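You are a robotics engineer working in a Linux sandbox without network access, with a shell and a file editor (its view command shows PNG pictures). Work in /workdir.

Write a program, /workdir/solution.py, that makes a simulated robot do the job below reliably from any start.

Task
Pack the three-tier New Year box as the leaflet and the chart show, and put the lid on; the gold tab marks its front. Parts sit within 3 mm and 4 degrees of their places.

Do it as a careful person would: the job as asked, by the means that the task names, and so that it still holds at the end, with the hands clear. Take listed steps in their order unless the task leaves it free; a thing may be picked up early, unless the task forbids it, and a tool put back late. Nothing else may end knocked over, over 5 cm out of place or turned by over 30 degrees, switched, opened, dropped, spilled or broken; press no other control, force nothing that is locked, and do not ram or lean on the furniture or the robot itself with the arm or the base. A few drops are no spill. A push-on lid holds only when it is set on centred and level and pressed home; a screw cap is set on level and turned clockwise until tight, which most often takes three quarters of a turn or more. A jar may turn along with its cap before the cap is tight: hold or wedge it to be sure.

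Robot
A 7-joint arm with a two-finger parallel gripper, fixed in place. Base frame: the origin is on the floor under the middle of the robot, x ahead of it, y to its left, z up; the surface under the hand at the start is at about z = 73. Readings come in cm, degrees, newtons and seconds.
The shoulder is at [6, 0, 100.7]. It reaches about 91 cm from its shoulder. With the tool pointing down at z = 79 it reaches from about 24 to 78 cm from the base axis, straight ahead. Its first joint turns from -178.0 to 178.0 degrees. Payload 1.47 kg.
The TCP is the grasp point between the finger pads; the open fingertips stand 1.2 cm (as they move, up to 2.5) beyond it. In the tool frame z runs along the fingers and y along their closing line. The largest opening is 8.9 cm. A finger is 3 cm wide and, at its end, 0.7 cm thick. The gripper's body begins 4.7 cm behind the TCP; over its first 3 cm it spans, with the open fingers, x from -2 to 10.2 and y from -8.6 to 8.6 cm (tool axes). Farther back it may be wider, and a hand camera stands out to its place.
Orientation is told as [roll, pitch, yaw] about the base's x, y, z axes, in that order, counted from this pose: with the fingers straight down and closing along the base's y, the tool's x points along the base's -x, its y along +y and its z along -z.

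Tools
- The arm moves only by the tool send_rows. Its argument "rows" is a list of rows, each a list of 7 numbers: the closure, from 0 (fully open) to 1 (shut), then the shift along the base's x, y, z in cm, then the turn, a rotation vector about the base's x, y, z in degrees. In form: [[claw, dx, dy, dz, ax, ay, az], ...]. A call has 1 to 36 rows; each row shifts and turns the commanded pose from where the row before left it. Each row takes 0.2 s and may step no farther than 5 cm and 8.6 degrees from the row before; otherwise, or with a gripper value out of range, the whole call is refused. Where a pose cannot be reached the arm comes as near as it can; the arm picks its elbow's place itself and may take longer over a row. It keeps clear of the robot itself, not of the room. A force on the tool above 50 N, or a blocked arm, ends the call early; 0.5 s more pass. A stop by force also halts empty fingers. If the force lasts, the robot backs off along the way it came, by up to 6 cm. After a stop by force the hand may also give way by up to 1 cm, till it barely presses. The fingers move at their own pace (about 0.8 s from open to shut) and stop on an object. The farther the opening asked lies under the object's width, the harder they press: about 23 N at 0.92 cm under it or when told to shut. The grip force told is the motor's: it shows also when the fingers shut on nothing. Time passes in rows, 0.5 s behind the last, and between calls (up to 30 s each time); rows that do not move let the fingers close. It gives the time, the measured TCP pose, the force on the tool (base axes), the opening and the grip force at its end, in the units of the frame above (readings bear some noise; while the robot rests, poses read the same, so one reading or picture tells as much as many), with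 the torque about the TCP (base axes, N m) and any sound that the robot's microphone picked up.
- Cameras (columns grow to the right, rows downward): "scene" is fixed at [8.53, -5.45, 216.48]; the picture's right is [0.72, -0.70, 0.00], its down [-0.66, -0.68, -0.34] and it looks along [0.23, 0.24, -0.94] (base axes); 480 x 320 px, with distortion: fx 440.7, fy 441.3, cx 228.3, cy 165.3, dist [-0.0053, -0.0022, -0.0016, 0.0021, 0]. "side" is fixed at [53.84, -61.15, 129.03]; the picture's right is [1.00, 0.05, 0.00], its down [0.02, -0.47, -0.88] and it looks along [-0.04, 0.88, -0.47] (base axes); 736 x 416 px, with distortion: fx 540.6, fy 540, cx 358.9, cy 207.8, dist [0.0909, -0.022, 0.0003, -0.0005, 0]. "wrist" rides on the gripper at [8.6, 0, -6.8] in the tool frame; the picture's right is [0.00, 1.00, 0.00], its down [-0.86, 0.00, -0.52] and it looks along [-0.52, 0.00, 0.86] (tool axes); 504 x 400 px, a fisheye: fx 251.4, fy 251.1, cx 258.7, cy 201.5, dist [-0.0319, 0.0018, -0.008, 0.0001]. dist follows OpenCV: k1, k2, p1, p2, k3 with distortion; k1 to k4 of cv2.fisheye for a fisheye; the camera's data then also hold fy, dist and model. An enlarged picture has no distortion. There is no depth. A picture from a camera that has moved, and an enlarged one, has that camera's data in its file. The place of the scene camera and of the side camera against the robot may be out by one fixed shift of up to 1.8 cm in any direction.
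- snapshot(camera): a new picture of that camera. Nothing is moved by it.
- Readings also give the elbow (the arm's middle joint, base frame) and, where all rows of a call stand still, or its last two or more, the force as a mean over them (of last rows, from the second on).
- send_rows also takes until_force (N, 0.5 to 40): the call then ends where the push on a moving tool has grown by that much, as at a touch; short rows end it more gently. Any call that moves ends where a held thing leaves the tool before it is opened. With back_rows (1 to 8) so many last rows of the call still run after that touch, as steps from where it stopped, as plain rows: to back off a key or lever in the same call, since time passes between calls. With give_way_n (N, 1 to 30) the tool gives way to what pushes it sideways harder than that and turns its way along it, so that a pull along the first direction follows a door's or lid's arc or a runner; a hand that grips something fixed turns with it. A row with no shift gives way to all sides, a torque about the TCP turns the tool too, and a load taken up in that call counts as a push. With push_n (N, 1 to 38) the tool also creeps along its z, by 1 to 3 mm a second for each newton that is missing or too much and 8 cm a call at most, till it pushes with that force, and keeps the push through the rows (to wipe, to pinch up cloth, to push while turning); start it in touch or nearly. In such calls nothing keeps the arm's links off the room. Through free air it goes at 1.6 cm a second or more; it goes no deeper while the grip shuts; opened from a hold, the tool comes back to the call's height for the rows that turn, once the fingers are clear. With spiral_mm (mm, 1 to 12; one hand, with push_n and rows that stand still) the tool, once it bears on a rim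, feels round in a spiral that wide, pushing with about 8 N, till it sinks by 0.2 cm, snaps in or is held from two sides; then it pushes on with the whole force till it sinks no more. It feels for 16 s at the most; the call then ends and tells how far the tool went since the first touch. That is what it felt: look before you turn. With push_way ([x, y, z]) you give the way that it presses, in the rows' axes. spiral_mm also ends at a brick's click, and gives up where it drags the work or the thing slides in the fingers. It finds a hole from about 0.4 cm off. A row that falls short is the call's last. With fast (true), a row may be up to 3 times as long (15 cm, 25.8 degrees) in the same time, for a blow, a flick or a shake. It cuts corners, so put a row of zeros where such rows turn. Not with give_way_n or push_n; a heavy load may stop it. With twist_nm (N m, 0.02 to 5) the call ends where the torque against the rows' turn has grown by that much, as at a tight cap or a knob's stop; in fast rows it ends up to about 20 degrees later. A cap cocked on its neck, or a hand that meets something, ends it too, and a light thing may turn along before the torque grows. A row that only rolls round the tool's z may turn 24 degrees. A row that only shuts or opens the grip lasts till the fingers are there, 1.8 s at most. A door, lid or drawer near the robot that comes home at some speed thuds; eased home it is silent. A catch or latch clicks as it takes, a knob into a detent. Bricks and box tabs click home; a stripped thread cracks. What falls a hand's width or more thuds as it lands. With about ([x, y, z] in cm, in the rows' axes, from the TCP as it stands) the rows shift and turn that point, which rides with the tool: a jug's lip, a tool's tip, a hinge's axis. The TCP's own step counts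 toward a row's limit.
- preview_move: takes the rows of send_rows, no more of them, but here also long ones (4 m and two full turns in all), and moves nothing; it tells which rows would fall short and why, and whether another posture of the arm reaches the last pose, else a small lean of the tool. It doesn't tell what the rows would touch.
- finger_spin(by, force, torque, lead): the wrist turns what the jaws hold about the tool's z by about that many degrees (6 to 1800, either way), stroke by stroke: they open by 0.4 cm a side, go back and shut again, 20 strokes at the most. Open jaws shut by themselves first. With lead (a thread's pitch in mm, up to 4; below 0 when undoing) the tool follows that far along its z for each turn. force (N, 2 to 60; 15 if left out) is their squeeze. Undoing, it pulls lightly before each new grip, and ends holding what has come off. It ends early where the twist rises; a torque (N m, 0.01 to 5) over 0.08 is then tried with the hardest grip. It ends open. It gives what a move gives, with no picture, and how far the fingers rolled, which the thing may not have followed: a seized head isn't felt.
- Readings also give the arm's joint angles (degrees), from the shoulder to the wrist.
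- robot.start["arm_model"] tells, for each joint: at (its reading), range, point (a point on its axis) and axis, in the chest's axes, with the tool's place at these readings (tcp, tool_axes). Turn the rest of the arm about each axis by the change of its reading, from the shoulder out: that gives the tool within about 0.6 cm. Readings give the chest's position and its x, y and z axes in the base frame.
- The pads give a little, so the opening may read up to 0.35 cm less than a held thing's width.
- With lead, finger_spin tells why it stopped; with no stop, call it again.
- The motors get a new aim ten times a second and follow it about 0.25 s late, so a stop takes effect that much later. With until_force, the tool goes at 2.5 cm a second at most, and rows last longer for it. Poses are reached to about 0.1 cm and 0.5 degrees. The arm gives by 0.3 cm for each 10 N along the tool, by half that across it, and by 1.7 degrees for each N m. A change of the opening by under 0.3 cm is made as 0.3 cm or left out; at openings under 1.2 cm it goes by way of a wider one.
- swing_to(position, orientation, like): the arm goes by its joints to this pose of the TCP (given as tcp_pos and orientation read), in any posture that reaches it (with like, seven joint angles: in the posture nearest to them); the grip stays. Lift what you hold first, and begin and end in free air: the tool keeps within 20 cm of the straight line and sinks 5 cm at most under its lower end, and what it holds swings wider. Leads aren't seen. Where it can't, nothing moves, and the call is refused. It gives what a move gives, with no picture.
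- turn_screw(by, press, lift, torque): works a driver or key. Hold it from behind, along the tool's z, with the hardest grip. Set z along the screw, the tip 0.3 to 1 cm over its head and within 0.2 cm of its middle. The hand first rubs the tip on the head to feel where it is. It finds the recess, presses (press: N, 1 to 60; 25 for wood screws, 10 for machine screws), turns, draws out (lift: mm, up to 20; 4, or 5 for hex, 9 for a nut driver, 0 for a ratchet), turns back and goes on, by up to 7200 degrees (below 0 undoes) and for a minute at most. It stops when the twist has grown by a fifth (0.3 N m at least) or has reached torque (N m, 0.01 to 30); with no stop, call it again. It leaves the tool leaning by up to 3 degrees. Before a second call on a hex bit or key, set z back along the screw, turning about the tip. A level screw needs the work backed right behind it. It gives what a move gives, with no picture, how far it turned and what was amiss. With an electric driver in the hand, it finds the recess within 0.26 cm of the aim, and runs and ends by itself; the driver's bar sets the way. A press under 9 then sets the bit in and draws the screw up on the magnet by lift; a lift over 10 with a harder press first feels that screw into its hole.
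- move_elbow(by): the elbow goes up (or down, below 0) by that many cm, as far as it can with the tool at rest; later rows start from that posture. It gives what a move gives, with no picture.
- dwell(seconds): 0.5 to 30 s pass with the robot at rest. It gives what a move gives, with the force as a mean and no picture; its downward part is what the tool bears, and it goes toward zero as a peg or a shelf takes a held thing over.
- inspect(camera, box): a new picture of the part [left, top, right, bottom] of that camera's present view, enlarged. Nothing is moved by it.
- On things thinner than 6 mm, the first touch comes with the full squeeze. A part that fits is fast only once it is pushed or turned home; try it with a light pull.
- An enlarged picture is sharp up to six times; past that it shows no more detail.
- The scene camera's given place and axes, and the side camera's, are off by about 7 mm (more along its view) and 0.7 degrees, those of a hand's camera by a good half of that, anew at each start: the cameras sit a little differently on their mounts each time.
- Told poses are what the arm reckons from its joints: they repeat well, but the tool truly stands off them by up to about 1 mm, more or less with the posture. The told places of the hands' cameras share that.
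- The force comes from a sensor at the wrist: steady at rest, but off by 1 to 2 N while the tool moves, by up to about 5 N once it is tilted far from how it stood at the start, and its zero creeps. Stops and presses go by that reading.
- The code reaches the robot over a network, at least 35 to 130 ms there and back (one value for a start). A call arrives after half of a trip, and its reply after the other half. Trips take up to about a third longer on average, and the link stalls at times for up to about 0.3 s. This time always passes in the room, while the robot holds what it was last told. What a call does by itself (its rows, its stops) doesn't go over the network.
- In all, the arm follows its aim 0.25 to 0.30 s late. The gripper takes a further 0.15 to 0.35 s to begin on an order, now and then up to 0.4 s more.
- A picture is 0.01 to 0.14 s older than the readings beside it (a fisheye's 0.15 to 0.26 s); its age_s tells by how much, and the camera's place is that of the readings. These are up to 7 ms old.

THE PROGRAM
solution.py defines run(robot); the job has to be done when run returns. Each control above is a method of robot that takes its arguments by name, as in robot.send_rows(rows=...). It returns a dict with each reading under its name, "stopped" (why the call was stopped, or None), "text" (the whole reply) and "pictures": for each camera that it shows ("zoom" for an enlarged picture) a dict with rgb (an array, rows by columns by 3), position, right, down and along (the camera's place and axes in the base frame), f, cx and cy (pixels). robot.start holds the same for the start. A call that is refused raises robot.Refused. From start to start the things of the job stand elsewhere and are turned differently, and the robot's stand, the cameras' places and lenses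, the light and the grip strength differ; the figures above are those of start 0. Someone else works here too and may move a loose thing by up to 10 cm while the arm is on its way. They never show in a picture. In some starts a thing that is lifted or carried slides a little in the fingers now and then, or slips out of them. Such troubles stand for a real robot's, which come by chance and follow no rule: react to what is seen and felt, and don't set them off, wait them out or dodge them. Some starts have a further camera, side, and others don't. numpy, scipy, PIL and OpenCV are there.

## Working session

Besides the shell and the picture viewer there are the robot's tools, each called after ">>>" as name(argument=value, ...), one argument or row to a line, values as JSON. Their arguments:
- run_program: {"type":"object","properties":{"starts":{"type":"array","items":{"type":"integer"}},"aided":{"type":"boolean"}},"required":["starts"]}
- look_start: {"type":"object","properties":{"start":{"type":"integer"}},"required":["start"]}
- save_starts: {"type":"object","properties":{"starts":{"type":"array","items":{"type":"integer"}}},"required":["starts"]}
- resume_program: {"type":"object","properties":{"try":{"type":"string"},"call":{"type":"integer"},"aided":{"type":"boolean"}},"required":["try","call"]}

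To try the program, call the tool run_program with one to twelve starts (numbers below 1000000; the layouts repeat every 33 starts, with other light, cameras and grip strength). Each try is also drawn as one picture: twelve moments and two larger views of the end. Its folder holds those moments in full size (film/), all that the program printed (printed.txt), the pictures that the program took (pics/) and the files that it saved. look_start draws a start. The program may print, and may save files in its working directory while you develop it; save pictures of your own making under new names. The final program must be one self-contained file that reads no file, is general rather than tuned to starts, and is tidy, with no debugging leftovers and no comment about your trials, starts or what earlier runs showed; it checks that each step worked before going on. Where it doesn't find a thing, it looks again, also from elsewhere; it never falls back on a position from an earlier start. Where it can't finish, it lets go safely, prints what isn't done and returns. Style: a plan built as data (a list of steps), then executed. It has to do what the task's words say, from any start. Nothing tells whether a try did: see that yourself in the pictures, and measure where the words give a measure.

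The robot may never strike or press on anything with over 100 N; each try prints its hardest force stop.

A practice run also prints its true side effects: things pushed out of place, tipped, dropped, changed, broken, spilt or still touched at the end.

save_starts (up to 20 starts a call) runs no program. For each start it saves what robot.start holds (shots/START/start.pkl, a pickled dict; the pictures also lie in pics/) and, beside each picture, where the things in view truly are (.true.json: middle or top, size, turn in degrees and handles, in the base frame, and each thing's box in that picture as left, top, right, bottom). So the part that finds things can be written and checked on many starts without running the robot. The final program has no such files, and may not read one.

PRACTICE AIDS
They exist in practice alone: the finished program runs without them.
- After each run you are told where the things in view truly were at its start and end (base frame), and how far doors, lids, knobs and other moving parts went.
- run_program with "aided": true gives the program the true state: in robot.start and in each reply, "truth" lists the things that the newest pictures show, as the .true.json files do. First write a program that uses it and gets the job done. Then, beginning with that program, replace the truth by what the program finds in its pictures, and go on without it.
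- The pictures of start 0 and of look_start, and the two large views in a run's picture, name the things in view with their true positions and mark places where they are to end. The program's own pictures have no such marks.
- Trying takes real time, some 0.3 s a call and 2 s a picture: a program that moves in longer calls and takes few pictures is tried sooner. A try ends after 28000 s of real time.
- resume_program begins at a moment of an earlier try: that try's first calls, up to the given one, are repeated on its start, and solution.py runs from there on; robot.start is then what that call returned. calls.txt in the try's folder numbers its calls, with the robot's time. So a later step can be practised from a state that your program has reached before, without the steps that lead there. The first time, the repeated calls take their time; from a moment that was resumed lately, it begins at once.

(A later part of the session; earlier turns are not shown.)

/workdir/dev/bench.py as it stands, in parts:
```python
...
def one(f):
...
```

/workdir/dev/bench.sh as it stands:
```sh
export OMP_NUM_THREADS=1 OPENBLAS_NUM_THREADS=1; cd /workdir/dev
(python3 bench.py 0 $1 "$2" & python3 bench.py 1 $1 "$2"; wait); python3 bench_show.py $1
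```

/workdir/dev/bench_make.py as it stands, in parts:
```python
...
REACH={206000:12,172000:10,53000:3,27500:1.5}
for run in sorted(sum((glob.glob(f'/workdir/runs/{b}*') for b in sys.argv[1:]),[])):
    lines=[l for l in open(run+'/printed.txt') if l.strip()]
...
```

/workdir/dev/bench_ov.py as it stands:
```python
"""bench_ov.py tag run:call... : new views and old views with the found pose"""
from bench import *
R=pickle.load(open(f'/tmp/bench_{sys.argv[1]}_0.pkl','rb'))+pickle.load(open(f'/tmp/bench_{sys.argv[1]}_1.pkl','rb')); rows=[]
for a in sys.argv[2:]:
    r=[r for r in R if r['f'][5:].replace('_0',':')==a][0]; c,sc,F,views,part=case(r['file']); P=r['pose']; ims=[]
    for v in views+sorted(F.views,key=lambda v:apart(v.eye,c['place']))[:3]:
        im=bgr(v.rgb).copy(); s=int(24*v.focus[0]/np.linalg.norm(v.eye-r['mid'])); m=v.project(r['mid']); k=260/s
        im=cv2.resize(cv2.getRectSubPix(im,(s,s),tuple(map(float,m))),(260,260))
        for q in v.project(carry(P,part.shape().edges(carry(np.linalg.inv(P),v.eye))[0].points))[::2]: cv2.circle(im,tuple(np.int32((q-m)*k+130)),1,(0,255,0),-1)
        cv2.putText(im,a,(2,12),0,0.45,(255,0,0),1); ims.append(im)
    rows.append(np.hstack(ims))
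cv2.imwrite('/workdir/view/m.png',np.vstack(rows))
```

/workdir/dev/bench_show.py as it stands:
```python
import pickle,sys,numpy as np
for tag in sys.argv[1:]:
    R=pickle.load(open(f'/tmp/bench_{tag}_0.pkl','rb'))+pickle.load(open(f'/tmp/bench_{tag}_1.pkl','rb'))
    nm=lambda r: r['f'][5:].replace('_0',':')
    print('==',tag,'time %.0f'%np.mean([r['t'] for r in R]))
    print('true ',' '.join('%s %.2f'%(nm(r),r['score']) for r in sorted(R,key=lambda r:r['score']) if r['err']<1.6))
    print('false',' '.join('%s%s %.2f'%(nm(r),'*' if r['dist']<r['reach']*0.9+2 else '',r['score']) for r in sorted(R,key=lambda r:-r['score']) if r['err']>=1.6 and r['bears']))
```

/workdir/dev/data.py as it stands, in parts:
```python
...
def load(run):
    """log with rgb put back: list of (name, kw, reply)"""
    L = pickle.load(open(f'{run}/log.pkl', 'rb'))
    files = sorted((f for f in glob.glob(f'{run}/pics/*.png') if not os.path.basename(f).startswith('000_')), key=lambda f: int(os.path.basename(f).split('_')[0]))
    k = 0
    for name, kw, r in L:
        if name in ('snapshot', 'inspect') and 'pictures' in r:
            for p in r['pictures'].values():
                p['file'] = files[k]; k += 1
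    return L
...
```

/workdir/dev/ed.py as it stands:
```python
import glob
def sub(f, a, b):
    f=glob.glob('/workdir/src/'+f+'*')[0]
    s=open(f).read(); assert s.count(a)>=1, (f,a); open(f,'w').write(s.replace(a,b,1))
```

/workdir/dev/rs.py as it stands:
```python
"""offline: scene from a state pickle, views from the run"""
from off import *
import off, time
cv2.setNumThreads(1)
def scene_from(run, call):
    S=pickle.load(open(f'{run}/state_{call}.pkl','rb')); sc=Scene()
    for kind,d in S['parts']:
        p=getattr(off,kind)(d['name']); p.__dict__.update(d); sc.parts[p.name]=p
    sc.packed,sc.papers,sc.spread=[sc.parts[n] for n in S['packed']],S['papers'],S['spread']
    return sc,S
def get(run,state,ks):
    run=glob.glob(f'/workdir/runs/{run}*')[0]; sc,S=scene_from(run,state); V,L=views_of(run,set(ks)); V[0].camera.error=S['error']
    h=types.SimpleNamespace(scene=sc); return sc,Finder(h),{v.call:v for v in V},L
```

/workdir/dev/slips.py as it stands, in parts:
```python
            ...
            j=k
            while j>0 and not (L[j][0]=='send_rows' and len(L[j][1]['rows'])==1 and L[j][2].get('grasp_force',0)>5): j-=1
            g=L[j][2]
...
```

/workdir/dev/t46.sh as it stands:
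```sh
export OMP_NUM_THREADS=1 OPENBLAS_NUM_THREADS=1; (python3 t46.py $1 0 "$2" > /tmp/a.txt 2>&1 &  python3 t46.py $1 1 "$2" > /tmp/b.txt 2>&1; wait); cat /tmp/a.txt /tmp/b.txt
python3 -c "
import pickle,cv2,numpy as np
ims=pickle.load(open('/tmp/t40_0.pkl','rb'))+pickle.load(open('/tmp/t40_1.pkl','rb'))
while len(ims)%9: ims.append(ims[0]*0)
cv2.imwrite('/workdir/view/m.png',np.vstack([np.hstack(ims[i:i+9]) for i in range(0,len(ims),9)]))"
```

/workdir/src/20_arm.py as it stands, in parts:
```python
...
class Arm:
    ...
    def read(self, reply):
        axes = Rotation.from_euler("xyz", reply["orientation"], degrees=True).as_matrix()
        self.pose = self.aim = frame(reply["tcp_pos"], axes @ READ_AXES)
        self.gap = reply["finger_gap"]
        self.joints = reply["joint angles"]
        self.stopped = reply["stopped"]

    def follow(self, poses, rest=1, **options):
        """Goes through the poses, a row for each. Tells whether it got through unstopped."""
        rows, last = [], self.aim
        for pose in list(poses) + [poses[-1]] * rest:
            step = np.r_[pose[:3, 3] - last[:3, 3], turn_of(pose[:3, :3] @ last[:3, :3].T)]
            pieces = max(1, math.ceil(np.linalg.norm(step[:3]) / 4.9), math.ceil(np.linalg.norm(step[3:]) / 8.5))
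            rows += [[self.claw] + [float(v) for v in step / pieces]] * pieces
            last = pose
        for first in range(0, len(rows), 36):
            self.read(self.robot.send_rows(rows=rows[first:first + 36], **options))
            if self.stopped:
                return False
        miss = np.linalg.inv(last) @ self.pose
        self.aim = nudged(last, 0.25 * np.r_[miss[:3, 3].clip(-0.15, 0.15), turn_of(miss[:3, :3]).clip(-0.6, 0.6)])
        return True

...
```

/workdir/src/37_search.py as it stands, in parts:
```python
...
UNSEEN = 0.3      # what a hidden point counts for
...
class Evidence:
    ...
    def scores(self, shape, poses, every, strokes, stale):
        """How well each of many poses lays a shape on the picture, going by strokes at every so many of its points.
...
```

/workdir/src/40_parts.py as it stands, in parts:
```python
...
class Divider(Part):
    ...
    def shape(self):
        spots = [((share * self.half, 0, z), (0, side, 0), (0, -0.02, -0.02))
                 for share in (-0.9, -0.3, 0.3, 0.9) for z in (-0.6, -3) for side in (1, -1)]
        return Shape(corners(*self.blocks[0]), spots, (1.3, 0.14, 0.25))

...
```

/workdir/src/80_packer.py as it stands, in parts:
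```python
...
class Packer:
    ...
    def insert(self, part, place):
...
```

View /workdir/view/m.png

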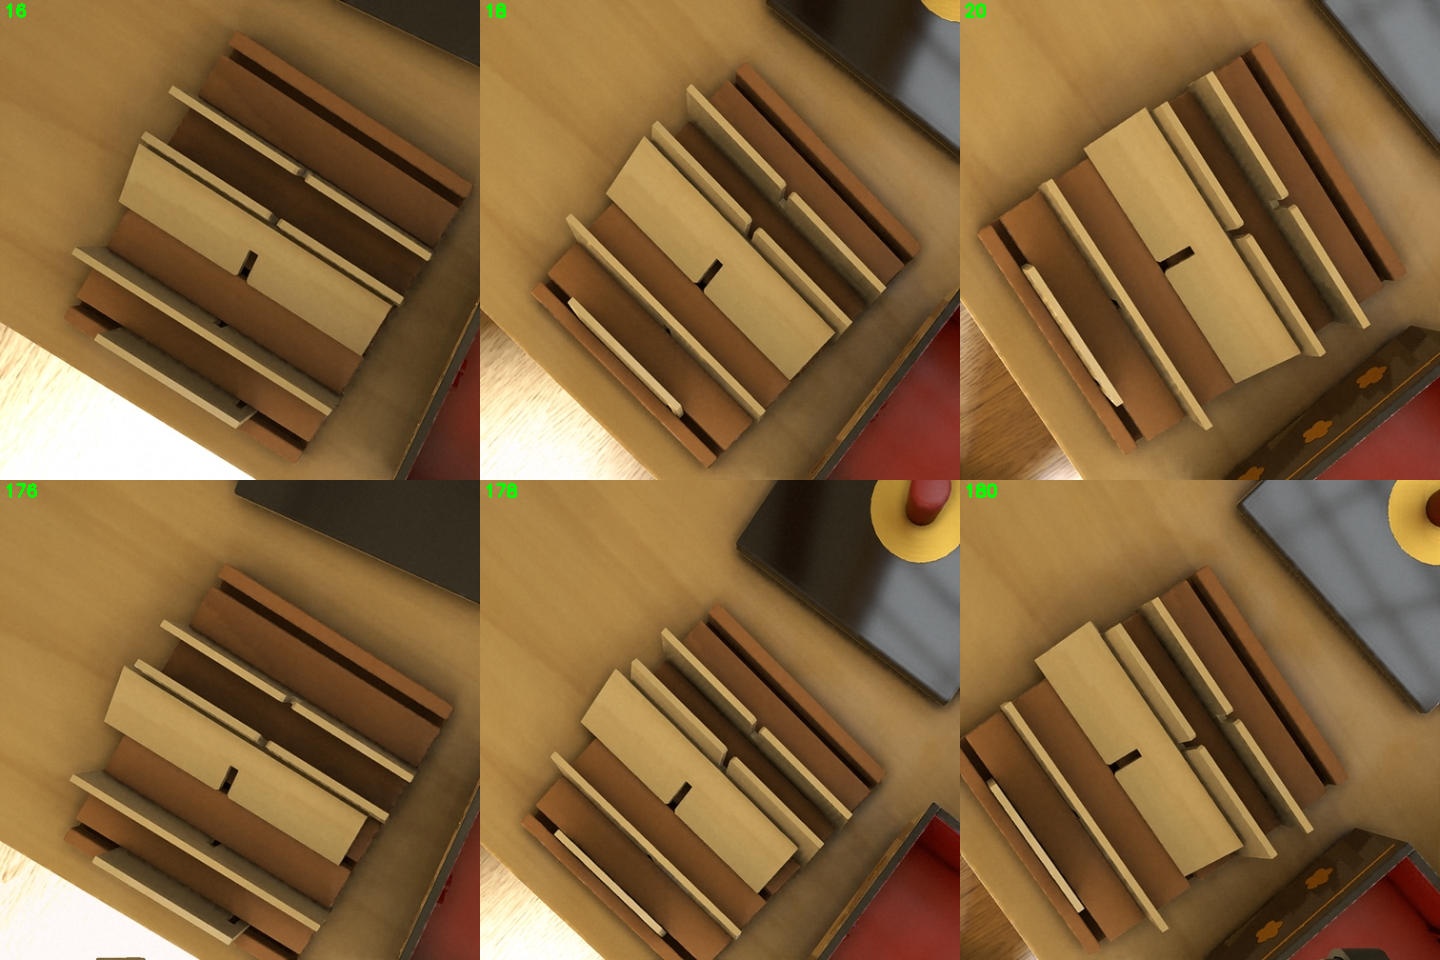

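```bash
cd /workdir/dev; ls ../runs | cut -c1-3 | uniq -c | tr '\n' ' '; echo; cat > slips2.py <<'EOF'
import sys,glob; from data import *
for run in sorted(sum((glob.glob(f'/workdir/runs/{b}*') for b in sys.argv[1:]),[])):
    try: L=pickle.load(open(f'{run}/log.pkl','rb'))
    except Exception: continue
    for k,(n,kw,r) in enumerate(L):
        s=r.get('stopped') or ''
        if 'left' in s or 'slip' in s or 'leaves' in s or 'lost' in s:
            j=k
            while j>0 and not (L[j][0]=='send_rows' and len(L[j][1]['rows'])==1 and L[j][2].get('grasp_force',0)>5): j-=1
            g=L[j][2]
            T=[e[2].get('truth') for e in L[k:k+8] if e[2].get('truth')]
            d=[(t['centre'],t['tilt']) for t in (T[-1] if T else []) if 'divider' in t['name'] and (t['tilt'] not in (0,180,1,179) or t['centre'][2] not in (75.6,76.9,82.1,87.3))]
            print(run.split('/')[-1],k,'+',k-j,'gap',g['finger_gap'],'dt %.1f'%(r['time']-g['time']),'moved',np.round(np.subtract(r['tcp_pos'],g['tcp_pos']),1),d if g['finger_gap']<0.6 else '')
EOF
python3 slips2.py 0
```

```text
      1 002       1 003       1 005       1 006       1 007       1 008       1 009       1 010      12 011      11 012       2 013      12 014       2 015      12 016      12 017       8 018       8 019       1 020       4 021       1 022       1 023       1 024       1 025       1 026       1 027       1 028      10 029       6 030       4 031       1 032 Traceback (most recent call last):
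  File "/workdir/dev/slips2.py", line 5, in <module>
    for k,(n,kw,r) in enumerate(L):
          ^^^^^^^^
ValueError: too many values to unpack (expected 3)
```

```bash
cd /workdir/dev; python3 slips2.py 005 006 007 008 009 01 02 03 2>&1 | cut -c1-220
```

```text
Traceback (most recent call last):
  File "/workdir/dev/slips2.py", line 5, in <module>
    for k,(n,kw,r) in enumerate(L):
          ^^^^^^^^
ValueError: too many values to unpack (expected 3)
```

```bash
cd /workdir/dev; sed -i 's/    except Exception: continue/    except Exception: continue\n    if len(L[0])!=3: continue/' slips2.py; python3 slips2.py 0 2>&1 | cut -c1-220
```

```text
013_start4 194 + 2 gap 0.87 dt 2.0 moved [ 0.  -0.1 11.2] 
014_start4 238 + 5 gap 4.53 dt 2.7 moved [ 0.1  0.1 10.7] 
014_start4 355 + 2 gap 0.48 dt 1.5 moved [-0.  0.  8.] []
016_start14 204 + 2 gap 4.52 dt 3.8 moved [1.2 9.9 8.5] 
016_start14 403 + 2 gap 0.41 dt 6.8 moved [ 18.  -29.9  18.9] [([46.5, 13.6, 74.8], 180)]
016_start4 406 + 2 gap 0.39 dt 6.7 moved [ 15.3 -35.4  11.3] [([54.8, 8.5, 84.2], 89)]
017_start34 351 + 1 gap 4.6 dt 1.5 moved [-0.   0.1  3.9] 
017_start39 372 + 1 gap 4.55 dt 1.4 moved [-0.   0.   3.4] 
017_start4 185 + 2 gap 4.53 dt 4.0 moved [ 9.  10.7  9.5] 
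017_start45 476 + 1 gap 4.6 dt 1.7 moved [-0.   0.   4.5] 
017_start48 195 + 2 gap 0.47 dt 3.6 moved [ 2.8 -5.4  9.5] []
017_start49 118 + 1 gap 4.6 dt 1.4 moved [-0.   0.   3.3] 
018_start35 517 + 66 gap 0.48 dt 94.1 moved [  3.1 -10.5  15. ] [([42.7, 38.5, 89.1], 90), ([9.0, 58.6, 75.6], 9), ([16.1, 60.4, 75.5], 90), ([4.6, 54.5, 75.6], 171), ([2.2, 52.7, 75.6], 171)]
018_start47 998 + 20 gap 0.48 dt 27.5 moved [ 15.4 -17.7  11.8] [([46.6, 29.0, 73.2], 90)]
018_start53 411 + 2 gap 4.55 dt 4.5 moved [-3.2 13.  13.8] 
018_start53 453 + 1 gap 0.38 dt 1.5 moved [-0.  -0.1  3.6] [([46.8, 17.6, 73.2], 90), ([45.1, 17.0, 73.6], 90), ([47.5, -10.9, 86.7], 91)]
018_start53 527 + 1 gap 2.27 dt 1.7 moved [-0.   0.   4.5] 
018_start55 1789 + 1 gap 4.61 dt 2.1 moved [-0.   0.   4.5] 
018_start55 2407 + 1 gap 2.27 dt 1.8 moved [-0.   0.   4.5] 
019_start33 590 + 2 gap 4.52 dt 3.8 moved [-0.2  0.9 13.1] 
019_start38 174 + 1 gap 4.64 dt 1.6 moved [-0.1 -0.1  4.5] 
019_start51 252 + 1 gap 0.48 dt 1.5 moved [-0.1  0.   4.1] []
019_start52 223 + 1 gap 4.56 dt 2.3 moved [0.  0.  4.5] 
019_start52 281 + 1 gap 0.41 dt 1.7 moved [ 0.1 -0.   4.4] []
029_start71 416 + 2 gap 0.39 dt 4.8 moved [  9.2 -21.5  11.9] [([40.4, 22.8, 74.8], 180)]
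029_start76 85 + 1 gap 0.41 dt 1.6 moved [0.  0.  4.4] []
030_start82 331 + 1 gap 0.53 dt 2.0 moved [ 0.  -0.   4.5] [([47.4, 31.6, 80.2], 90)]
031_start82 233 + 3 gap 3.6 dt 15.3 moved [ 15.7 -38.2   1.6] 
```

```bash
cd /workdir/dev; cat bench_make.py; python3 bench_make.py 032 2>&1 | tail -3; ls ../bench | grep 032 | tr '\n' ' '
```

```text
"""cases for the divider search from run logs -> /tmp/bench/*.pkl"""
import re, os, sys
from rs import *
os.makedirs('/workdir/bench', exist_ok=True)
REACH={206000:12,172000:10,53000:3,27500:1.5}
for run in sorted(sum((glob.glob(f'/workdir/runs/{b}*') for b in sys.argv[1:]),[])):
    lines=[l for l in open(run+'/printed.txt') if l.strip()]
    L=load(run); pics=[k for k,e in enumerate(L) if e[0] in('snapshot','inspect')]
    states=sorted(int(re.findall(r'state_(\d+)',f)[0]) for f in glob.glob(run+'/state_*.pkl'))
    rows=[]; seen=set()
    for i,l in enumerate(lines):
        m=re.match(r'\s+\[(\d+)\] likeliest (\d+): at \[(.*?)\] up \[(.*?)\] score (\S+)',l)
        if not m: continue
        k,n=int(m[1]),int(m[2]); name=None
        for j in range(i,-1,-1):
            mm=re.search(r'(FELL BACK|NEXT) (\w+ (?:\w+ )?divider)',lines[j])
            if mm: name=mm[2]; break
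        if name: rows.append((k,n,name,np.array(m[3].split(),float),float(m[5])))
    for k,n,name,at,score in rows:
        ks=[p for p in pics if p<=k][-3:]
        V,_=views_of(run,set(ks)); st=max(s for s in states if s<=k); sc,S=scene_from(run,st); V[0].camera.error=S['error']
        a=[azimuth(v.hand[:3,3]) for v in V]; radius=12/math.radians((a[2]-a[0])/2)
        place=SHOULDER*(1,1,0)+toward((a[0]+a[2])/2)*radius+UP*75
        known=[p.middle for p in sc.parts.values() if isinstance(p,Divider) and p.name!=name]
        stray=None
        for j in sorted(range(len(L)),key=lambda j:abs(j-k))[:60]:
            T=[x for x in (L[j][2].get('truth') or []) if 'divider' in x['name'] and all(np.linalg.norm(x['centre']-c)>1.0 for c in known)]
            if T and abs(j-k)<30: stray=T[0]; break
        key=(name,tuple(np.round(place[:2]/4)),n,stray and tuple(np.round(np.array(stray['centre'])/2)))
        if key in seen: continue
        seen.add(key)
        cam=types.SimpleNamespace(seat=V[0].camera.seat,error=S['error'])
        pickle.dump(dict(run=run,call=k,state=st,name=name,place=place,reach=REACH.get(n,1.5),stray=stray,old=(at,score),cam=cam,
             views=[{**v.__dict__,'rgb':v.rgb.astype(np.uint8),'camera':None} for v in V]),open(f'/workdir/bench/{os.path.basename(run)}_{k:04d}.pkl','wb'))
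        print(os.path.basename(run),k,n,name,np.round(place,1),'old',at,score,stray and (stray['centre'],stray['tilt']))
032_start79 394 172000 first crossing divider [ 6.4 58.6 75. ] old [ 7.25 60.45 79.85] 0.36 ([5.9, 59.5, 75.5], 112)
032_start79 418 172000 first crossing divider [ 6.5 37.9 75. ] old [ 8.41 38.11 79.21] 0.17 ([5.9, 59.5, 75.5], 112)
032_start79 430 206000 first crossing divider [ 9.5 57.3 75. ] old [ 7.81 60.4  78.67] 0.34 ([5.9, 59.5, 75.5], 112)
031_start81_0321.pkl 031_start82_0320.pkl 031_start82_0326.pkl 032_start79_0014.pkl 032_start79_0020.pkl 032_start79_0026.pkl 032_start79_0038.pkl 032_start79_0044.pkl 032_start79_0050.pkl 032_start79_0056.pkl 032_start79_0062.pkl 032_start79_0068.pkl 032_start79_0074.pkl 032_start79_0086.pkl 032_start79_0105.pkl 032_start79_0111.pkl 032_start79_0117.pkl 032_start79_0123.pkl 032_start79_0129.pkl 032_start79_0135.pkl 032_start79_0141.pkl 032_start79_0153.pkl 032_start79_0174.pkl 032_start79_0186.pkl 032_start79_0198.pkl 032_start79_0210.pkl 032_start79_0222.pkl 032_start79_0234.pkl 032_start79_0246.pkl 032_start79_0301.pkl 032_start79_0307.pkl 032_start79_0313.pkl 032_start79_0325.pkl 032_start79_0331.pkl 032_start79_0337.pkl 032_start79_0343.pkl 032_start79_0349.pkl 032_start79_0355.pkl 032_start79_0370.pkl 032_start79_0382.pkl 032_start79_0388.pkl 032_start79_0394.pkl 032_start79_0418.pkl 032_start79_0430.pkl 
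```

```bash
cd /workdir/dev; cp ../bench/list.txt ../bench/list_all.txt; for k in 0014 0020 0044 0056 0068 0111 0123 0174 0222 0343 0355 0388; do echo 032_start79_$k.pkl; done > ../bench/list.txt; bash bench.sh r1 "pass" 2>&1 | grep -v Warn; python3 bench_why.py r1 79:020 79:056 79:068 79:123 79:343 79:355 79:388 2>&1 | grep -v "Warn\|print"; python3 bench_ov.py r1 79:020 79:056 79:068 79:123 79:343 79:388 2>/dev/null; python3 -c "
import cv2; im=cv2.imread('/workdir/view/m.png'); im=im[:,:780]; h=780; cv2.imwrite('/workdir/view/m.png',cv2.hconcat([im[:h],im[h:]]))"
```

```text
== r1 time 11
true  79:020 0.25 79:111 0.27 79:222 0.28
false 79:174* 0.33 79:388 0.30 79:355 0.29 79:123* 0.28 79:056 0.27 79:068 0.26 79:343 0.26 79:014* 0.26 79:044 0.21
79:020 score 0.25 relief [-0.53 -0.64] mid [ 6.35 58.8  75.7 ] [6.3, 58.9, 75.5]
   hidden 0.54 edge 0.65 stale 0.00 score 0.32 tones 8 [ 0.57 -0.03  0.03]
   hidden 0.56 edge 0.67 stale 0.00 score 0.24 tones 5 [ 0.65 -0.05  0.03]
   hidden 0.57 edge 0.53 stale 0.00 score 0.19 tones 4 [ 0.66 -0.05  0.01]
79:056 score 0.27 relief [-0.   -0.74] mid [13.72 63.53 76.85] [6.3, 58.9, 75.5]
   hidden 0.00 edge 0.28 stale 0.00 score 0.09 tones 8 [0.09 0.17 0.07]
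   hidden 0.00 edge 0.54 stale 0.00 score 0.37 tones 8 [ 0.19  0.   -0.02]
   hidden 0.00 edge 0.50 stale 0.00 score 0.35 tones 8 [ 0.11 -0.01 -0.05]
79:068 score 0.26 relief [ 0.2  -0.75] mid [-1.5  50.05 75.66] [6.3, 58.9, 75.5]
   hidden 0.00 edge -0.05 stale 0.04 score -0.03 tones 8 [ 1.02 -0.14 -0.27]
   hidden 0.00 edge 0.93 stale 0.02 score 0.58 tones 8 [ 0.88 -0.02 -0.01]
   hidden 0.00 edge 0.48 stale 0.02 score 0.24 tones 8 [ 0.93 -0.04  0.02]
79:123 score 0.28 relief [-0.09 -0.75] mid [ 8.96 59.88 77.15] [5.8, 59.5, 75.5]
   hidden 0.55 edge 0.04 stale 0.01 score 0.05 tones 4 [-0.47  0.14  0.11]
   hidden 0.00 edge 0.65 stale 0.00 score 0.45 tones 8 [ 0.64 -0.04  0.01]
   hidden 0.00 edge 0.60 stale 0.00 score 0.35 tones 8 [ 0.7  -0.06 -0.01]
79:343 score 0.26 relief [ 0.16 -0.75] mid [-0.81 49.59 74.88] [5.9, 59.5, 75.5]
   hidden 0.00 edge 0.11 stale 0.16 score -0.03 tones 8 [ 0.97 -0.13 -0.27]
   hidden 0.00 edge 0.91 stale 0.03 score 0.57 tones 8 [ 0.88 -0.02 -0.  ]
   hidden 0.00 edge 0.48 stale 0.03 score 0.24 tones 8 [ 0.89 -0.04 -0.01]
79:355 score 0.29 relief [-0.39 -0.75] mid [ 8.09 60.59 77.56] [5.9, 59.5, 75.5]
   hidden 0.55 edge -0.00 stale 0.00 score 0.05 tones 5 [-0.66  0.11  0.09]
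   hidden 0.00 edge 0.65 stale 0.00 score 0.46 tones 8 [ 0.59 -0.03  0.03]
   hidden 0.00 edge 0.61 stale 0.00 score 0.35 tones 8 [ 0.73 -0.06 -0.01]
79:388 score 0.30 relief [ 0.03 -0.74] mid [ 8.11 60.71 77.3 ] [5.9, 59.5, 75.5]
   hidden 0.55 edge -0.03 stale 0.00 score 0.04 tones 5 [-0.65  0.13  0.1 ]
   hidden 0.00 edge 0.64 stale 0.00 score 0.45 tones 8 [ 0.56 -0.03  0.02]
   hidden 0.00 edge 0.67 stale 0.00 score 0.42 tones 8 [ 0.73 -0.06 -0.01]
```

View /workdir/view/m.png

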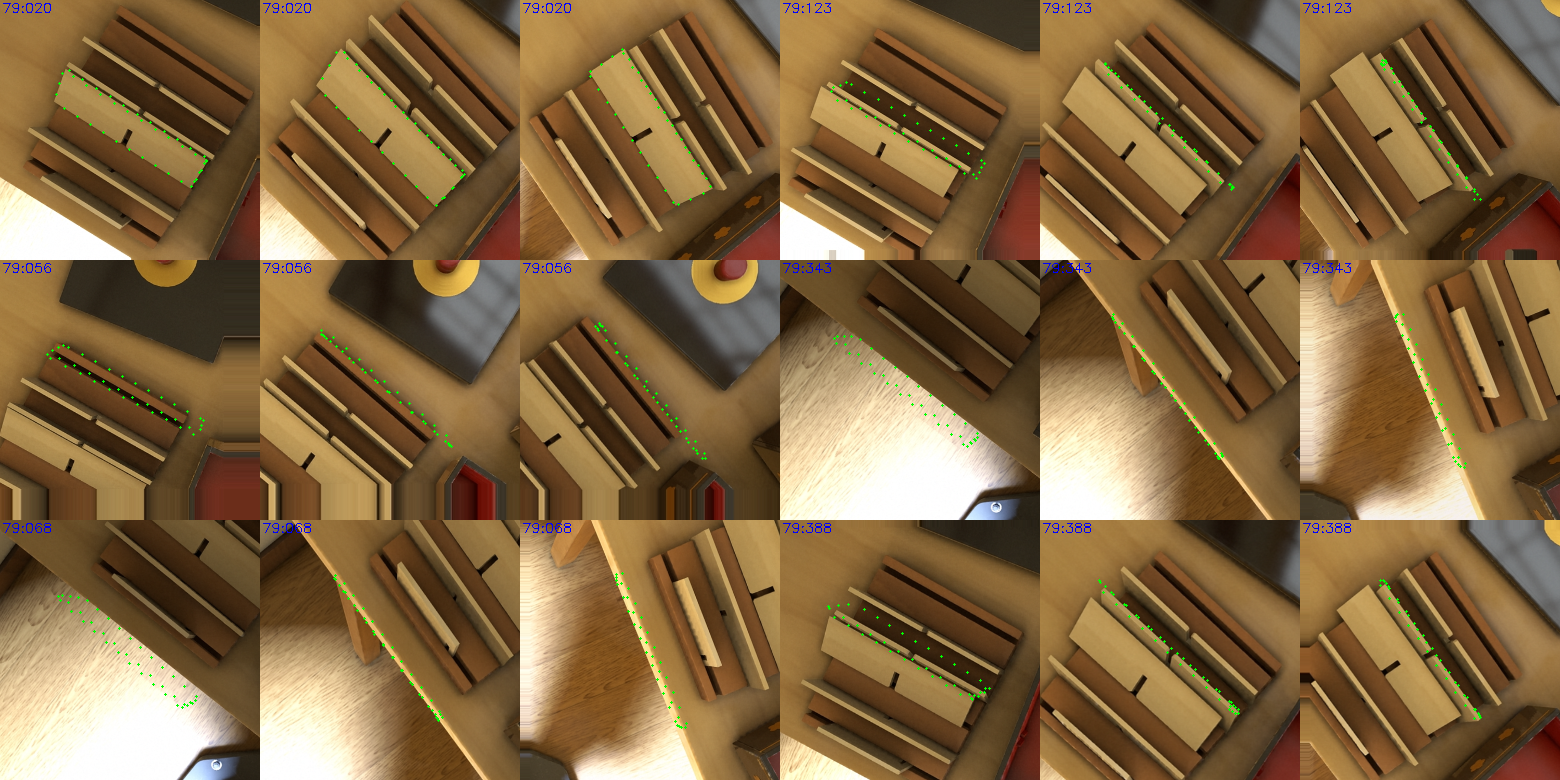

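```bash
cd /workdir/dev; cat > /tmp/e.py <<'EOF'
from ed import sub
sub('37_search', '''        """How well each of many poses lays a shape on the picture, going by strokes at every so many of its points.

        stale tells how much of the edge at each stroke was there before."""''', '''        """How well each of many poses lays a shape on the picture, and how much of it is in sight.

        It goes by strokes at every so many of its points; stale tells how much of the edge at each was there before."""''')
sub('37_search', '''        edges = np.nan_to_num(edges - np.clip(edges, 0, stale), nan=UNSEEN)
''', '''        share = np.average(~np.isnan(edges), 1, shown)
        shown = np.where(np.isnan(edges), HIDDEN, 1) * shown
        edges = np.nan_to_num(edges - np.clip(edges, 0, stale), nan=UNSEEN)
''')
sub('37_search', '''        return (mean - LOPSIDED * lopsided) * (0.1 + 0.9 * np.average(like, 1, facing))''', '''        return (mean - LOPSIDED * lopsided) * (0.1 + 0.9 * np.average(like, 1, np.where(in_sight, 1, HIDDEN) * facing)), share''')
sub('37_search', '''        scores = np.mean([one.scores(shape, poses, every, strokes, stale) for one in evidence], axis=0)
        return scores - 0.5''', '''        scores, shares = np.moveaxis([one.scores(shape, poses, every, strokes, stale) for one in evidence], 1, 0)
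        mean = np.average(scores, 0, shares + BLIND)
        doubt = np.sqrt(np.average((scores - mean) ** 2, 0, shares + BLIND))
        return mean - DISCORD * doubt - 0.5''')
sub('37_search', '''LOPSIDED = 0.6 ''', '''HIDDEN = 1.0
BLIND = 0.2
DISCORD = 0.6
LOPSIDED = 0.6 ''')
EOF
PYTHONPATH=. python3 /tmp/e.py; cat ../bench/list.txt >> ../bench/list_all.txt; shuf --random-source=../bench/list_all.txt ../bench/list_all.txt > ../bench/list.txt; sed -i "s/nm=lambda r: r\['f'\]\[5:\].replace('_0',':')/nm=lambda r: r['f'][5:].replace('_0',':')/" bench_show.py; (bash bench.sh a "pass"; bash bench.sh b "HIDDEN=0.5") > /tmp/bench.out 2>&1; grep -v Warn /tmp/bench.out
```

```text
Still running in the background as job /tmp/bash_jobs.1000/9e52a83dc8ed (pid 12421).
```

```bash
cat /tmp/bash_jobs.1000/9e52a83dc8ed/stdout
```

```text
== a time 12
true  79:115 0.17 82:131 0.18 82:362 0.18 82:143 0.20 80:201 0.21 81:204 0.21 79:128 0.21 77:205 0.22 79:020 0.23 79:127 0.24 79:123 0.24 79:388 0.24 79:014 0.25 79:222 0.25 77:118 0.25 79:122 0.26 79:111 0.26 78:606 0.27 77:185 0.29 80:139 0.30 77:396 0.30 77:611 0.31 77:143 0.31 82:356 0.32 78:124 0.32 79:109 0.33 77:402 0.33 78:130 0.33 78:631 0.34 77:124 0.35 78:100 0.36 77:118 0.36 77:124 0.37 79:103 0.43 82:098 0.48 77:575 0.51 78:271 0.56 78:453 0.56 77:549 0.63 80:102 0.63 77:359 0.65
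false 80:163 0.32 79:174* 0.28 77:259 0.27 78:136 0.26 77:167 0.23 78:769 0.22 79:355 0.21 79:056 0.21 80:295 0.20 78:643 0.17 78:655 0.17 82:392 0.17 79:044 0.16 82:398 0.15 77:173 0.12 79:133 0.12 79:343 0.12 78:793 0.12 79:068 0.12 78:787 0.12 77:191 0.11 82:137* 0.09 79:121 0.08 80:169 0.08 77:265 0.08 82:149 0.06
Traceback (most recent call last):
  File "/workdir/dev/bench_show.py", line 3, in <module>
    R=pickle.load(open(f'/tmp/bench_{tag}_0.pkl','rb'))+pickle.load(open(f'/tmp/bench_{tag}_1.pkl','rb'))
                  ~~~~^^^^^^^^^^^^^^^^^^^^^^^^^^^^^^^^
FileNotFoundError: [Errno 2] No such file or directory: '/tmp/bench_b_0.pkl'
```

```bash
cd /workdir/dev; head -12 /tmp/bench.out | cut -c1-200; cat /tmp/bash_jobs.1000/9e52a83dc8ed/stderr | tail; free -m; python3 bench_why.py a 82:131 81:204 78:606 77:118 79:174 79:122 2>&1 | grep -v "Warn\|print"
```

```text
== a time 12
true  79:115 0.17 82:131 0.18 82:362 0.18 82:143 0.20 80:201 0.21 81:204 0.21 79:128 0.21 77:205 0.22 79:020 0.23 79:127 0.24 79:123 0.24 79:388 0.24 79:014 0.25 79:222 0.25 77:118 0.25 79:122 0.26 79
false 80:163 0.32 79:174* 0.28 77:259 0.27 78:136 0.26 77:167 0.23 78:769 0.22 79:355 0.21 79:056 0.21 80:295 0.20 78:643 0.17 78:655 0.17 82:392 0.17 79:044 0.16 82:398 0.15 77:173 0.12 79:133 0.12 7
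Traceback (most recent call last):
  File "/workdir/dev/bench_show.py", line 3, in <module>
    R=pickle.load(open(f'/tmp/bench_{tag}_0.pkl','rb'))+pickle.load(open(f'/tmp/bench_{tag}_1.pkl','rb'))
                  ~~~~^^^^^^^^^^^^^^^^^^^^^^^^^^^^^^^^
FileNotFoundError: [Errno 2] No such file or directory: '/tmp/bench_b_0.pkl'
               total        used        free      shared  buff/cache   available
Mem:            3984         354        3569          13         286        3629
Swap:              0           0           0
82:131 score 0.18 relief [-0.83 -0.75] mid [44.23 33.64 83.09] [44.4, 33.6, 82.3]
   hidden 0.00 edge 0.58 stale 0.19 score 0.24 tones 8 [-0.26  0.06  0.05]
   hidden 0.26 edge 0.67 stale 0.16 score 0.32 tones 6 [0.08 0.01 0.01]
   hidden 0.00 edge 0.47 stale 0.17 score 0.13 tones 8 [-0.51  0.1   0.06]
81:204 score 0.21 relief [-0.25 -0.74] mid [47.33  7.57 87.74] [47.4, 7.6, 87.5]
   hidden 0.00 edge 0.58 stale 0.15 score 0.18 tones 8 [-0.35  0.07  0.08]
   hidden 0.00 edge 0.87 stale 0.16 score 0.64 tones 8 [-0.04  0.02  0.02]
   hidden 0.19 edge 0.44 stale 0.16 score 0.19 tones 8 [-0.19  0.04  0.06]
78:606 score 0.27 relief [-0.34 -0.74] mid [37.49 26.06 75.26] [37.5, 26.1, 74.8]
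   hidden 0.00 edge 0.55 stale 0.18 score 0.22 tones 8 [ 0.24 -0.08 -0.12]
   hidden 0.00 edge 0.82 stale 0.21 score 0.37 tones 8 [ 0.3  -0.09 -0.15]
   hidden 0.00 edge 0.63 stale 0.18 score 0.34 tones 8 [-0.03 -0.05 -0.07]
77:118 score 0.25 relief [ 0.18 -0.74] mid [40.92 45.54 73.93] [40.9, 45.7, 73.7]
   hidden 0.16 edge 0.66 stale 0.32 score 0.26 tones 8 [ 0.07 -0.06 -0.07]
   hidden 0.15 edge 0.73 stale 0.31 score 0.31 tones 8 [-0.06 -0.05 -0.06]
   hidden 0.52 edge 0.63 stale 0.16 score 0.22 tones 6 [ 0.14 -0.06 -0.06]
79:174 score 0.28 relief [-0.2  -0.74] mid [ 8.14 60.67 77.31] [5.9, 59.5, 75.5]
   hidden 0.57 edge 0.03 stale 0.01 score 0.06 tones 5 [-0.62  0.11  0.08]
   hidden 0.00 edge 0.67 stale 0.00 score 0.47 tones 8 [ 0.57 -0.02  0.01]
   hidden 0.00 edge 0.66 stale 0.00 score 0.46 tones 8 [ 0.64 -0.05 -0.02]
79:122 score 0.26 relief [-0.11 -0.74] mid [ 6.41 58.87 75.6 ] [6.3, 58.9, 75.5]
   hidden 0.57 edge 0.53 stale 0.00 score 0.26 tones 5 [ 0.28 -0.03  0.01]
   hidden 0.42 edge 0.68 stale 0.00 score 0.26 tones 4 [ 0.69 -0.05  0.02]
   hidden 0.37 edge 0.65 stale 0.01 score 0.25 tones 4 [ 0.64 -0.05  0.01]
```

```bash
cd /workdir/dev; sed -i 's/(1.3, 0.14, 0.25))/(1.6, 0.17, 0.28))/' ../src/40_parts.py; timeout 570 bash bench.sh b "HIDDEN=0.5" 2>&1 | grep -v Warn; echo rc $?
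```

```text
rc 1
```

```bash
cd /workdir/dev; pkill -f bench.py; cat > /tmp/q.py <<'EOF'
import sys; sys.path.insert(0,'/workdir/dev'); sys.argv=['x']
from bench import *
off.HIDDEN=0.5
import cProfile,pstats
pr=cProfile.Profile(); pr.enable(); r=one('/workdir/bench/032_start79_0020.pkl'); pr.disable(); print(r['score'],r['t'])
pstats.Stats(pr).sort_stats('tottime').print_stats(12)
EOF
OMP_NUM_THREADS=1 python3 /tmp/q.py 2>&1 | cut -c1-150 | tail -22; uptime
```

```text
0.3102992565811669 10.463820695877075
         262748 function calls (262728 primitive calls) in 10.492 seconds

   Ordered by: internal time
   List reduced from 334 to 12 due to restriction <12>

   ncalls  tottime  percall  cumtime  percall filename:lineno(function)
     2248    2.390    0.001    3.516    0.002 /workdir/src/30_camera.py:41(project)
    12188    1.873    0.000    1.873    0.000 {method 'reduce' of 'numpy.ufunc' objects}
      429    0.939    0.002    5.122    0.012 /workdir/src/37_search.py:75(scores)
      858    0.887    0.001    5.610    0.007 /workdir/src/37_search.py:68(along)
     1287    0.843    0.001    4.008    0.003 /workdir/src/37_search.py:62(sighted)
      858    0.390    0.000    0.391    0.000 /workdir/src/10_geometry.py:38(carry_all)
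       42    0.327    0.008    0.327    0.008 {GaussianBlur}
      143    0.285    0.002    0.431    0.003 /workdir/src/37_search.py:107(misfit)
       90    0.156    0.002    0.305    0.003 /workdir/src/10_geometry.py:111(distance_to)
     1287    0.120    0.000    0.125    0.000 /workdir/src/37_search.py:35(<genexpr>)


 08:51:31 up 15:15,  0 users,  load average: 2.34, 2.91, 2.22
```

```bash
cd /workdir/dev; bash bench.sh b "HIDDEN=0.5" 2>&1 | grep -v Warn
```

```text
== b time 13
true  82:392 0.17 82:362 0.19 82:131 0.20 77:118 0.22 82:143 0.22 79:127 0.23 81:204 0.24 79:128 0.30 77:185 0.30 77:611 0.31 79:020 0.31 80:139 0.31 77:143 0.31 79:388 0.32 79:222 0.32 77:396 0.32 79:174 0.33 79:123 0.33 79:355 0.33 77:402 0.33 79:014 0.33 79:122 0.34 78:631 0.35 82:356 0.36 79:111 0.36 78:130 0.36 78:124 0.37 77:124 0.38 77:118 0.38 77:124 0.40 78:100 0.43 79:109 0.45 79:103 0.45 82:098 0.49 77:575 0.51 78:453 0.60 78:271 0.61 80:102 0.65 77:359 0.67 77:549 0.69
false 80:163 0.34 77:259 0.30 78:606* 0.29 78:136 0.28 77:167 0.23 80:295 0.23 77:205 0.23 79:056 0.22 80:201 0.21 78:769 0.21 78:643 0.19 82:398 0.18 79:044 0.18 78:655 0.17 79:133 0.16 79:115 0.15 79:343 0.14 79:068 0.13 78:787 0.12 78:793 0.12 77:173 0.11 77:191 0.10 80:169 0.09 77:265 0.08 82:137* 0.08 79:121 0.07 82:149 0.06
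```

```bash
cd /workdir/dev; cat > /tmp/e.py <<'EOF'
from ed import sub
sub('37_search', '''UNSEEN = 0.3      # what a hidden point counts for
HIDDEN = 1.0
BLIND = 0.2
DISCORD = 0.6
LOPSIDED = 0.6    # what is taken off where only one side of an outline shows
DOUBTLESS = 0.39  # the score from which a search need not go on
''', '''UNSEEN = 0.3    # the score of a hidden point
HIDDEN = 0.5    # its weight
BLIND = 0.2     # the weight of a view in which all is hidden
DISCORD = 0.6   # what is taken off where the views disagree
LOPSIDED = 0.6  # what is taken off where only one side of an outline shows
''')
sub('70_finder', 'if best > DOUBTLESS:', 'if best > 1.25 * part.telling:')
sub('40_parts', '3.0, 3.0, 0.26', '3.0, 3.0, 0.24')
EOF
PYTHONPATH=. python3 /tmp/e.py; cat t46.py; bash t46.sh Cup "pass" 2>&1 | grep -v Warn | cut -c1-150
```

```text
"""offline: locate on the drop pictures, then again with the part masked (false score). t46.py KINDS half [code]"""
from t40 import *
import off
class H: pass
OLD={}
if len(sys.argv)>3: exec(sys.argv[3], off.__dict__)
D=[d for d in drops() if any(k in d['kind'] for k in sys.argv[1].split(','))]; D=D[int(sys.argv[2])::2]; out=[]
for d in D:
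    if d['run']=='37' and d['call']==147: continue
    t0=time.time(); sc=scene_of(d); h=H(); h.scene=sc; F=Finder(h); F.views_round=lambda *a: d["views"]; F.views=d["views"]; sc.packed=[sc.parts[n] for n in d['packed']]
    if OLD.get('run')!=d['run']:
        run='/workdir/runs/018_start'+d['run']; L=load(run); V,_=views_of(run,set([k for k,e in enumerate(L) if e[0]=='snapshot'][:13])); V[0].camera.error=d['views'][0].camera.error; W=V
        F.views=V; F.remember(sc.parts['rack']); W=F.as_found
        OLD.update(run=d['run'],V=V,W=W)
    F.views=OLD['V']; F.as_found=OLD['W'] if 'Div' in d['kind'] else []
    part=KIND[d['kind']](d['name']); part.stood=d['source']
    at=d['pose']; back=(d['source'][:3,3]-at[:3,3])*(1,1,0); mid=at[:3,3]+back*min(1,4/np.linalg.norm(back))
    score,P=F.locate(part,mid,12); t1=time.time()-t0
    v=d['views'][1]; im=bgr(v.rgb).copy(); c=part.hull(pose=P).mean(0)
    key='divider' if 'Div' in d['kind'] else 'tier' if d['kind']=='Tier' else d['name'].split()[0]
    t=min([x for x in d['truth'] if key in x['name']],key=lambda x:np.linalg.norm(x['centre']-c),default=None)
    false=None
    if not os.environ.get('NOFALSE'):
        F.views_round=lambda *a: [w.without(part.hull(0.8,P)) for w in d['views']]; false,Q=F.locate(part,mid,12)
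        for q in v.project(carry(Q,part.shape().edges(carry(np.linalg.inv(Q),v.eye))[0].points)): cv2.circle(im,tuple(np.int32(q)),1,(0,0,255),-1)
    print(d['run'],d['call'],'%.0fs'%t1,'score %.2f'%score,'false',false and round(float(false),2),np.round(c,1),'tilt %.0f'%np.degrees(np.arccos(min(1,P[2,2]))),t and (np.round(c-t['centre'],1),t['tilt']),'in box' if sc.top_tier.distance_to(c)==0 else '',flush=True)
    for q in v.project(carry(P,part.shape().edges(carry(np.linalg.inv(P),v.eye))[0].points)): cv2.circle(im,tuple(np.int32(q)),1,(0,255,0),-1)
    s=150 if 'Cup' in d['kind'] else 330
    im=cv2.resize(cv2.getRectSubPix(im,(s,s),tuple(map(float,v.project(c)))),(200,200)); cv2.putText(im,f"{d['run']}:{d['call']}",(2,12),0,0.45,(255,0,0),1); out.append(im)
pickle.dump(out,open(f'/tmp/t40_{sys.argv[2]}.pkl','wb'))
Traceback (most recent call last):
  File "/workdir/dev/t46.py", line 18, in <module>
    score,P=F.locate(part,mid,12); t1=time.time()-t0
            ~~~~~~~~^^^^^^^^^^^^^
  File "/workdir/src/70_finder.py", line 146, in locate
    pose, score = likeliest(part.shape(), poses, *self.evidence(part, place, views), self.random)
                                                  ~~~~~~~~~~~~~^^^^^^^^^^^^^^^^^^^^
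  File "/workdir/src/70_finder.py", line 165, in evidence
    wood = self.wood_tones(place)
  File "/workdir/src/70_finder.py", line 155, in wood_tones
    seen = tones(sheet.laid_out(nearest_views(self.views, place)))[self.scene.table_under(sheet.points) > -2]
                                                                   ~~~~~~~~~~~~~~~~~~~~~~^^^^^^^^^^^^^^
  File "/workdir/src/50_room.py", line 151, in table_under
    sides = ConvexHull(self.spread[:, :2]).equations
                       ~~~~~~~~~~~^^^^^^^
TypeError: 'NoneType' object is not subscriptable
Traceback (most recent call last):
  File "/workdir/dev/t46.py", line 18, in <module>
    score,P=F.locate(part,mid,12); t1=time.time()-t0
            ~~~~~~~~^^^^^^^^^^^^^
  File "/workdir/src/70_finder.py", line 146, in locate
    pose, score = likeliest(part.shape(), poses, *self.evidence(part, place, views), self.random)
                                                  ~~~~~~~~~~~~~^^^^^^^^^^^^^^^^^^^^
  File "/workdir/src/70_finder.py", line 165, in evidence
    wood = self.wood_tones(place)
  File "/workdir/src/70_finder.py", line 155, in wood_tones
    seen = tones(sheet.laid_out(nearest_views(self.views, place)))[self.scene.table_under(sheet.points) > -2]
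                                                                   ~~~~~~~~~~~~~~~~~~~~~~^^^^^^^^^^^^^^
  File "/workdir/src/50_room.py", line 151, in table_under
    sides = ConvexHull(self.spread[:, :2]).equations
                       ~~~~~~~~~~~^^^^^^^
TypeError: 'NoneType' object is not subscriptable
```

```bash
cd /workdir/dev; sed -i 's/sc=scene_of(d); h=H()/sc=scene_of(d); sc.spread=np.concatenate([p.hull() for p in sc.others(None)]); h=H()/' t46.py; bash t46.sh Cup,Tray,Lid,Tier "pass" 2>&1 | grep -v Warn | cut -c1-150
```

```text
Still running in the background as job /tmp/bash_jobs.1000/08ba6afecd34 (pid 12809).
```

```bash
cat /tmp/bash_jobs.1000/08ba6afecd34/stdout | sed 's/array//g; s/  */ /g'
```

```text
35 441 26s score 0.57 false 0.0 [51.3 29.5 74.9] tilt 0 None 
41 163 25s score 0.46 false 0.0 [56.9 27.3 75.7] tilt 152 (([-0.1, 0.1, 0.1]), 150) 
 print(d['run'],d['call'],'%.0fs'%t1,'score %.2f'%score,'false',false and round(float(false),2),np.round(c,1),'tilt %.0f'%np.degrees(np.arccos(min(1,
41 234 23s score 0.60 false 0.0 [70.9 32.5 75. ] tilt nan None 
41 710 25s score 0.43 false 0.0 [32. 18.3 74.8] tilt 0 None 
43 161 24s score 0.32 false 0.0 [36.6 37.7 78. ] tilt 0 (([-0.2, -0. , 1.1]), 0) in box
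43 420 26s score 0.71 false 0.0 [42.2 33.2 82.3] tilt 0 None in box
43 504 23s score 0.51 false 0.0 [38.4 39.8 87.5] tilt 0 None in box
43 539 24s score 0.33 false 0.0 [23.4 74.9 74.8] tilt 0 (([0.1, 0.2, 0.2]), 0) 
47 1000 23s score 0.25 false 0.0 [47.7 -1.8 81. ] tilt 16 (([-0. , 1.1, -1.9]), 0) in box
50 150 24s score 0.70 false 0.0 [ 59. -34.4 75.8] tilt 0 (([ 0.2, 0. , -0. ]), 0) 
50 847 26s score 0.38 false 0.0 [43.5 5.3 74.8] tilt 0 (([ 0.2, 0.1, -0. ]), 0) 
50 1019 24s score 0.56 false 0.0 [61.2 21.8 75.4] tilt 6 (([0.1, 0.2, 0.2]), 5) 
53 229 14s score 0.47 false 0.0 [ 36.2 -45.5 75.8] tilt 0 None 
53 479 23s score 0.29 false 0.0 [ 64. -63.1 74.9] tilt 0 None 
53 512 24s score 0.32 false 0.0 [48. 4.9 75.3] tilt 6 (([0.1, 0.1, 0. ]), 5) 
55 136 25s score 0.45 false 0.0 [55. 21.6 75.9] tilt 0 (([0.1, 0.1, 0.1]), 0) 
55 1389 23s score 0.50 false 0.0 [42.4 31.9 82.7] tilt 136 None in box
55 1900 14s score 0.35 false 0.0 [49. -0.1 74.9] tilt 0 None 
55 1952 24s score 0.24 false 0.0 [25.6 47.4 74.9] tilt 2 (([0.1, 0.1, 0.1]), 2) 
37 116 26s score 0.75 false 0.0 [ 61.8 -22.2 75.7] tilt 0 (([-0. , 0.1, -0.1]), 0) 
37 165 26s score 0.44 false 0.0 [51.5 7.4 77.4] tilt 153 (([-0.1, 0. , 0. ]), 90) in box
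41 182 25s score 0.45 false 0.0 [31.8 28.8 75.3] tilt 90 (([-0. , 0.1, 0. ]), 90) 
41 691 16s score 0.47 false 0.0 [46.2 2.5 74.7] tilt 0 None 
41 724 26s score 0.47 false 0.0 [40.5 36.7 92.1] tilt 0 (([-0.1, -0. , 0.1]), 0) in box
43 219 25s score 0.29 false 0.0 [61.9 9.5 75.7] tilt 163 (([-0. , 0. , -0.1]), 180) 
43 485 14s score 0.51 false 0.0 [65.3 15.8 76. ] tilt 0 None 
43 525 22s score 0.57 false 0.0 [61.7 5.1 76. ] tilt 0 None 
47 164 27s score 0.38 false 0.0 [51.2 -8.8 77.2] tilt 147 (([ 0. , -0.2, 0. ]), 136) in box
50 131 25s score 0.66 false 0.0 [49.6 -8. 75.7] tilt 0 (([ 0.2, 0.1, -0.1]), 0) 
50 226 14s score 0.48 false 0.0 [ 42.5 -32.6 75.2] tilt 11 None 
50 970 25s score 0.28 false 0.0 [75.2 2.6 74.9] tilt 0 None 
53 132 25s score 0.74 false 0.0 [ 42.2 -24.8 75.8] tilt 0 (([ 0.1, 0. , -0. ]), 0) 
53 413 25s score 0.64 false 0.0 [ 47. -22.5 75.8] tilt 0 None 
53 498 25s score 0.68 false 0.0 [ 47. -13.8 88.8] tilt 0 None in box
53 529 25s score 0.51 false 0.0 [47.9 4.8 75.3] tilt 6 (([ 0. , 0.1, -0. ]), 5) 
55 174 24s score 0.65 false 0.0 [40. 29.7 76.9] tilt 0 (([0., 0., 0.]), 0) in box
55 1791 22s score 0.58 false 0.0 [57.2 30.1 75.9] tilt 0 None 
55 1919 24s score 0.67 false 0.0 [59. 3.2 75.9] tilt 0 None 
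55 2409 21s score 0.29 false 0.0 [25.5 47.4 74.9] tilt 0 (([0. , 0. , 0.1]), 2) 
```

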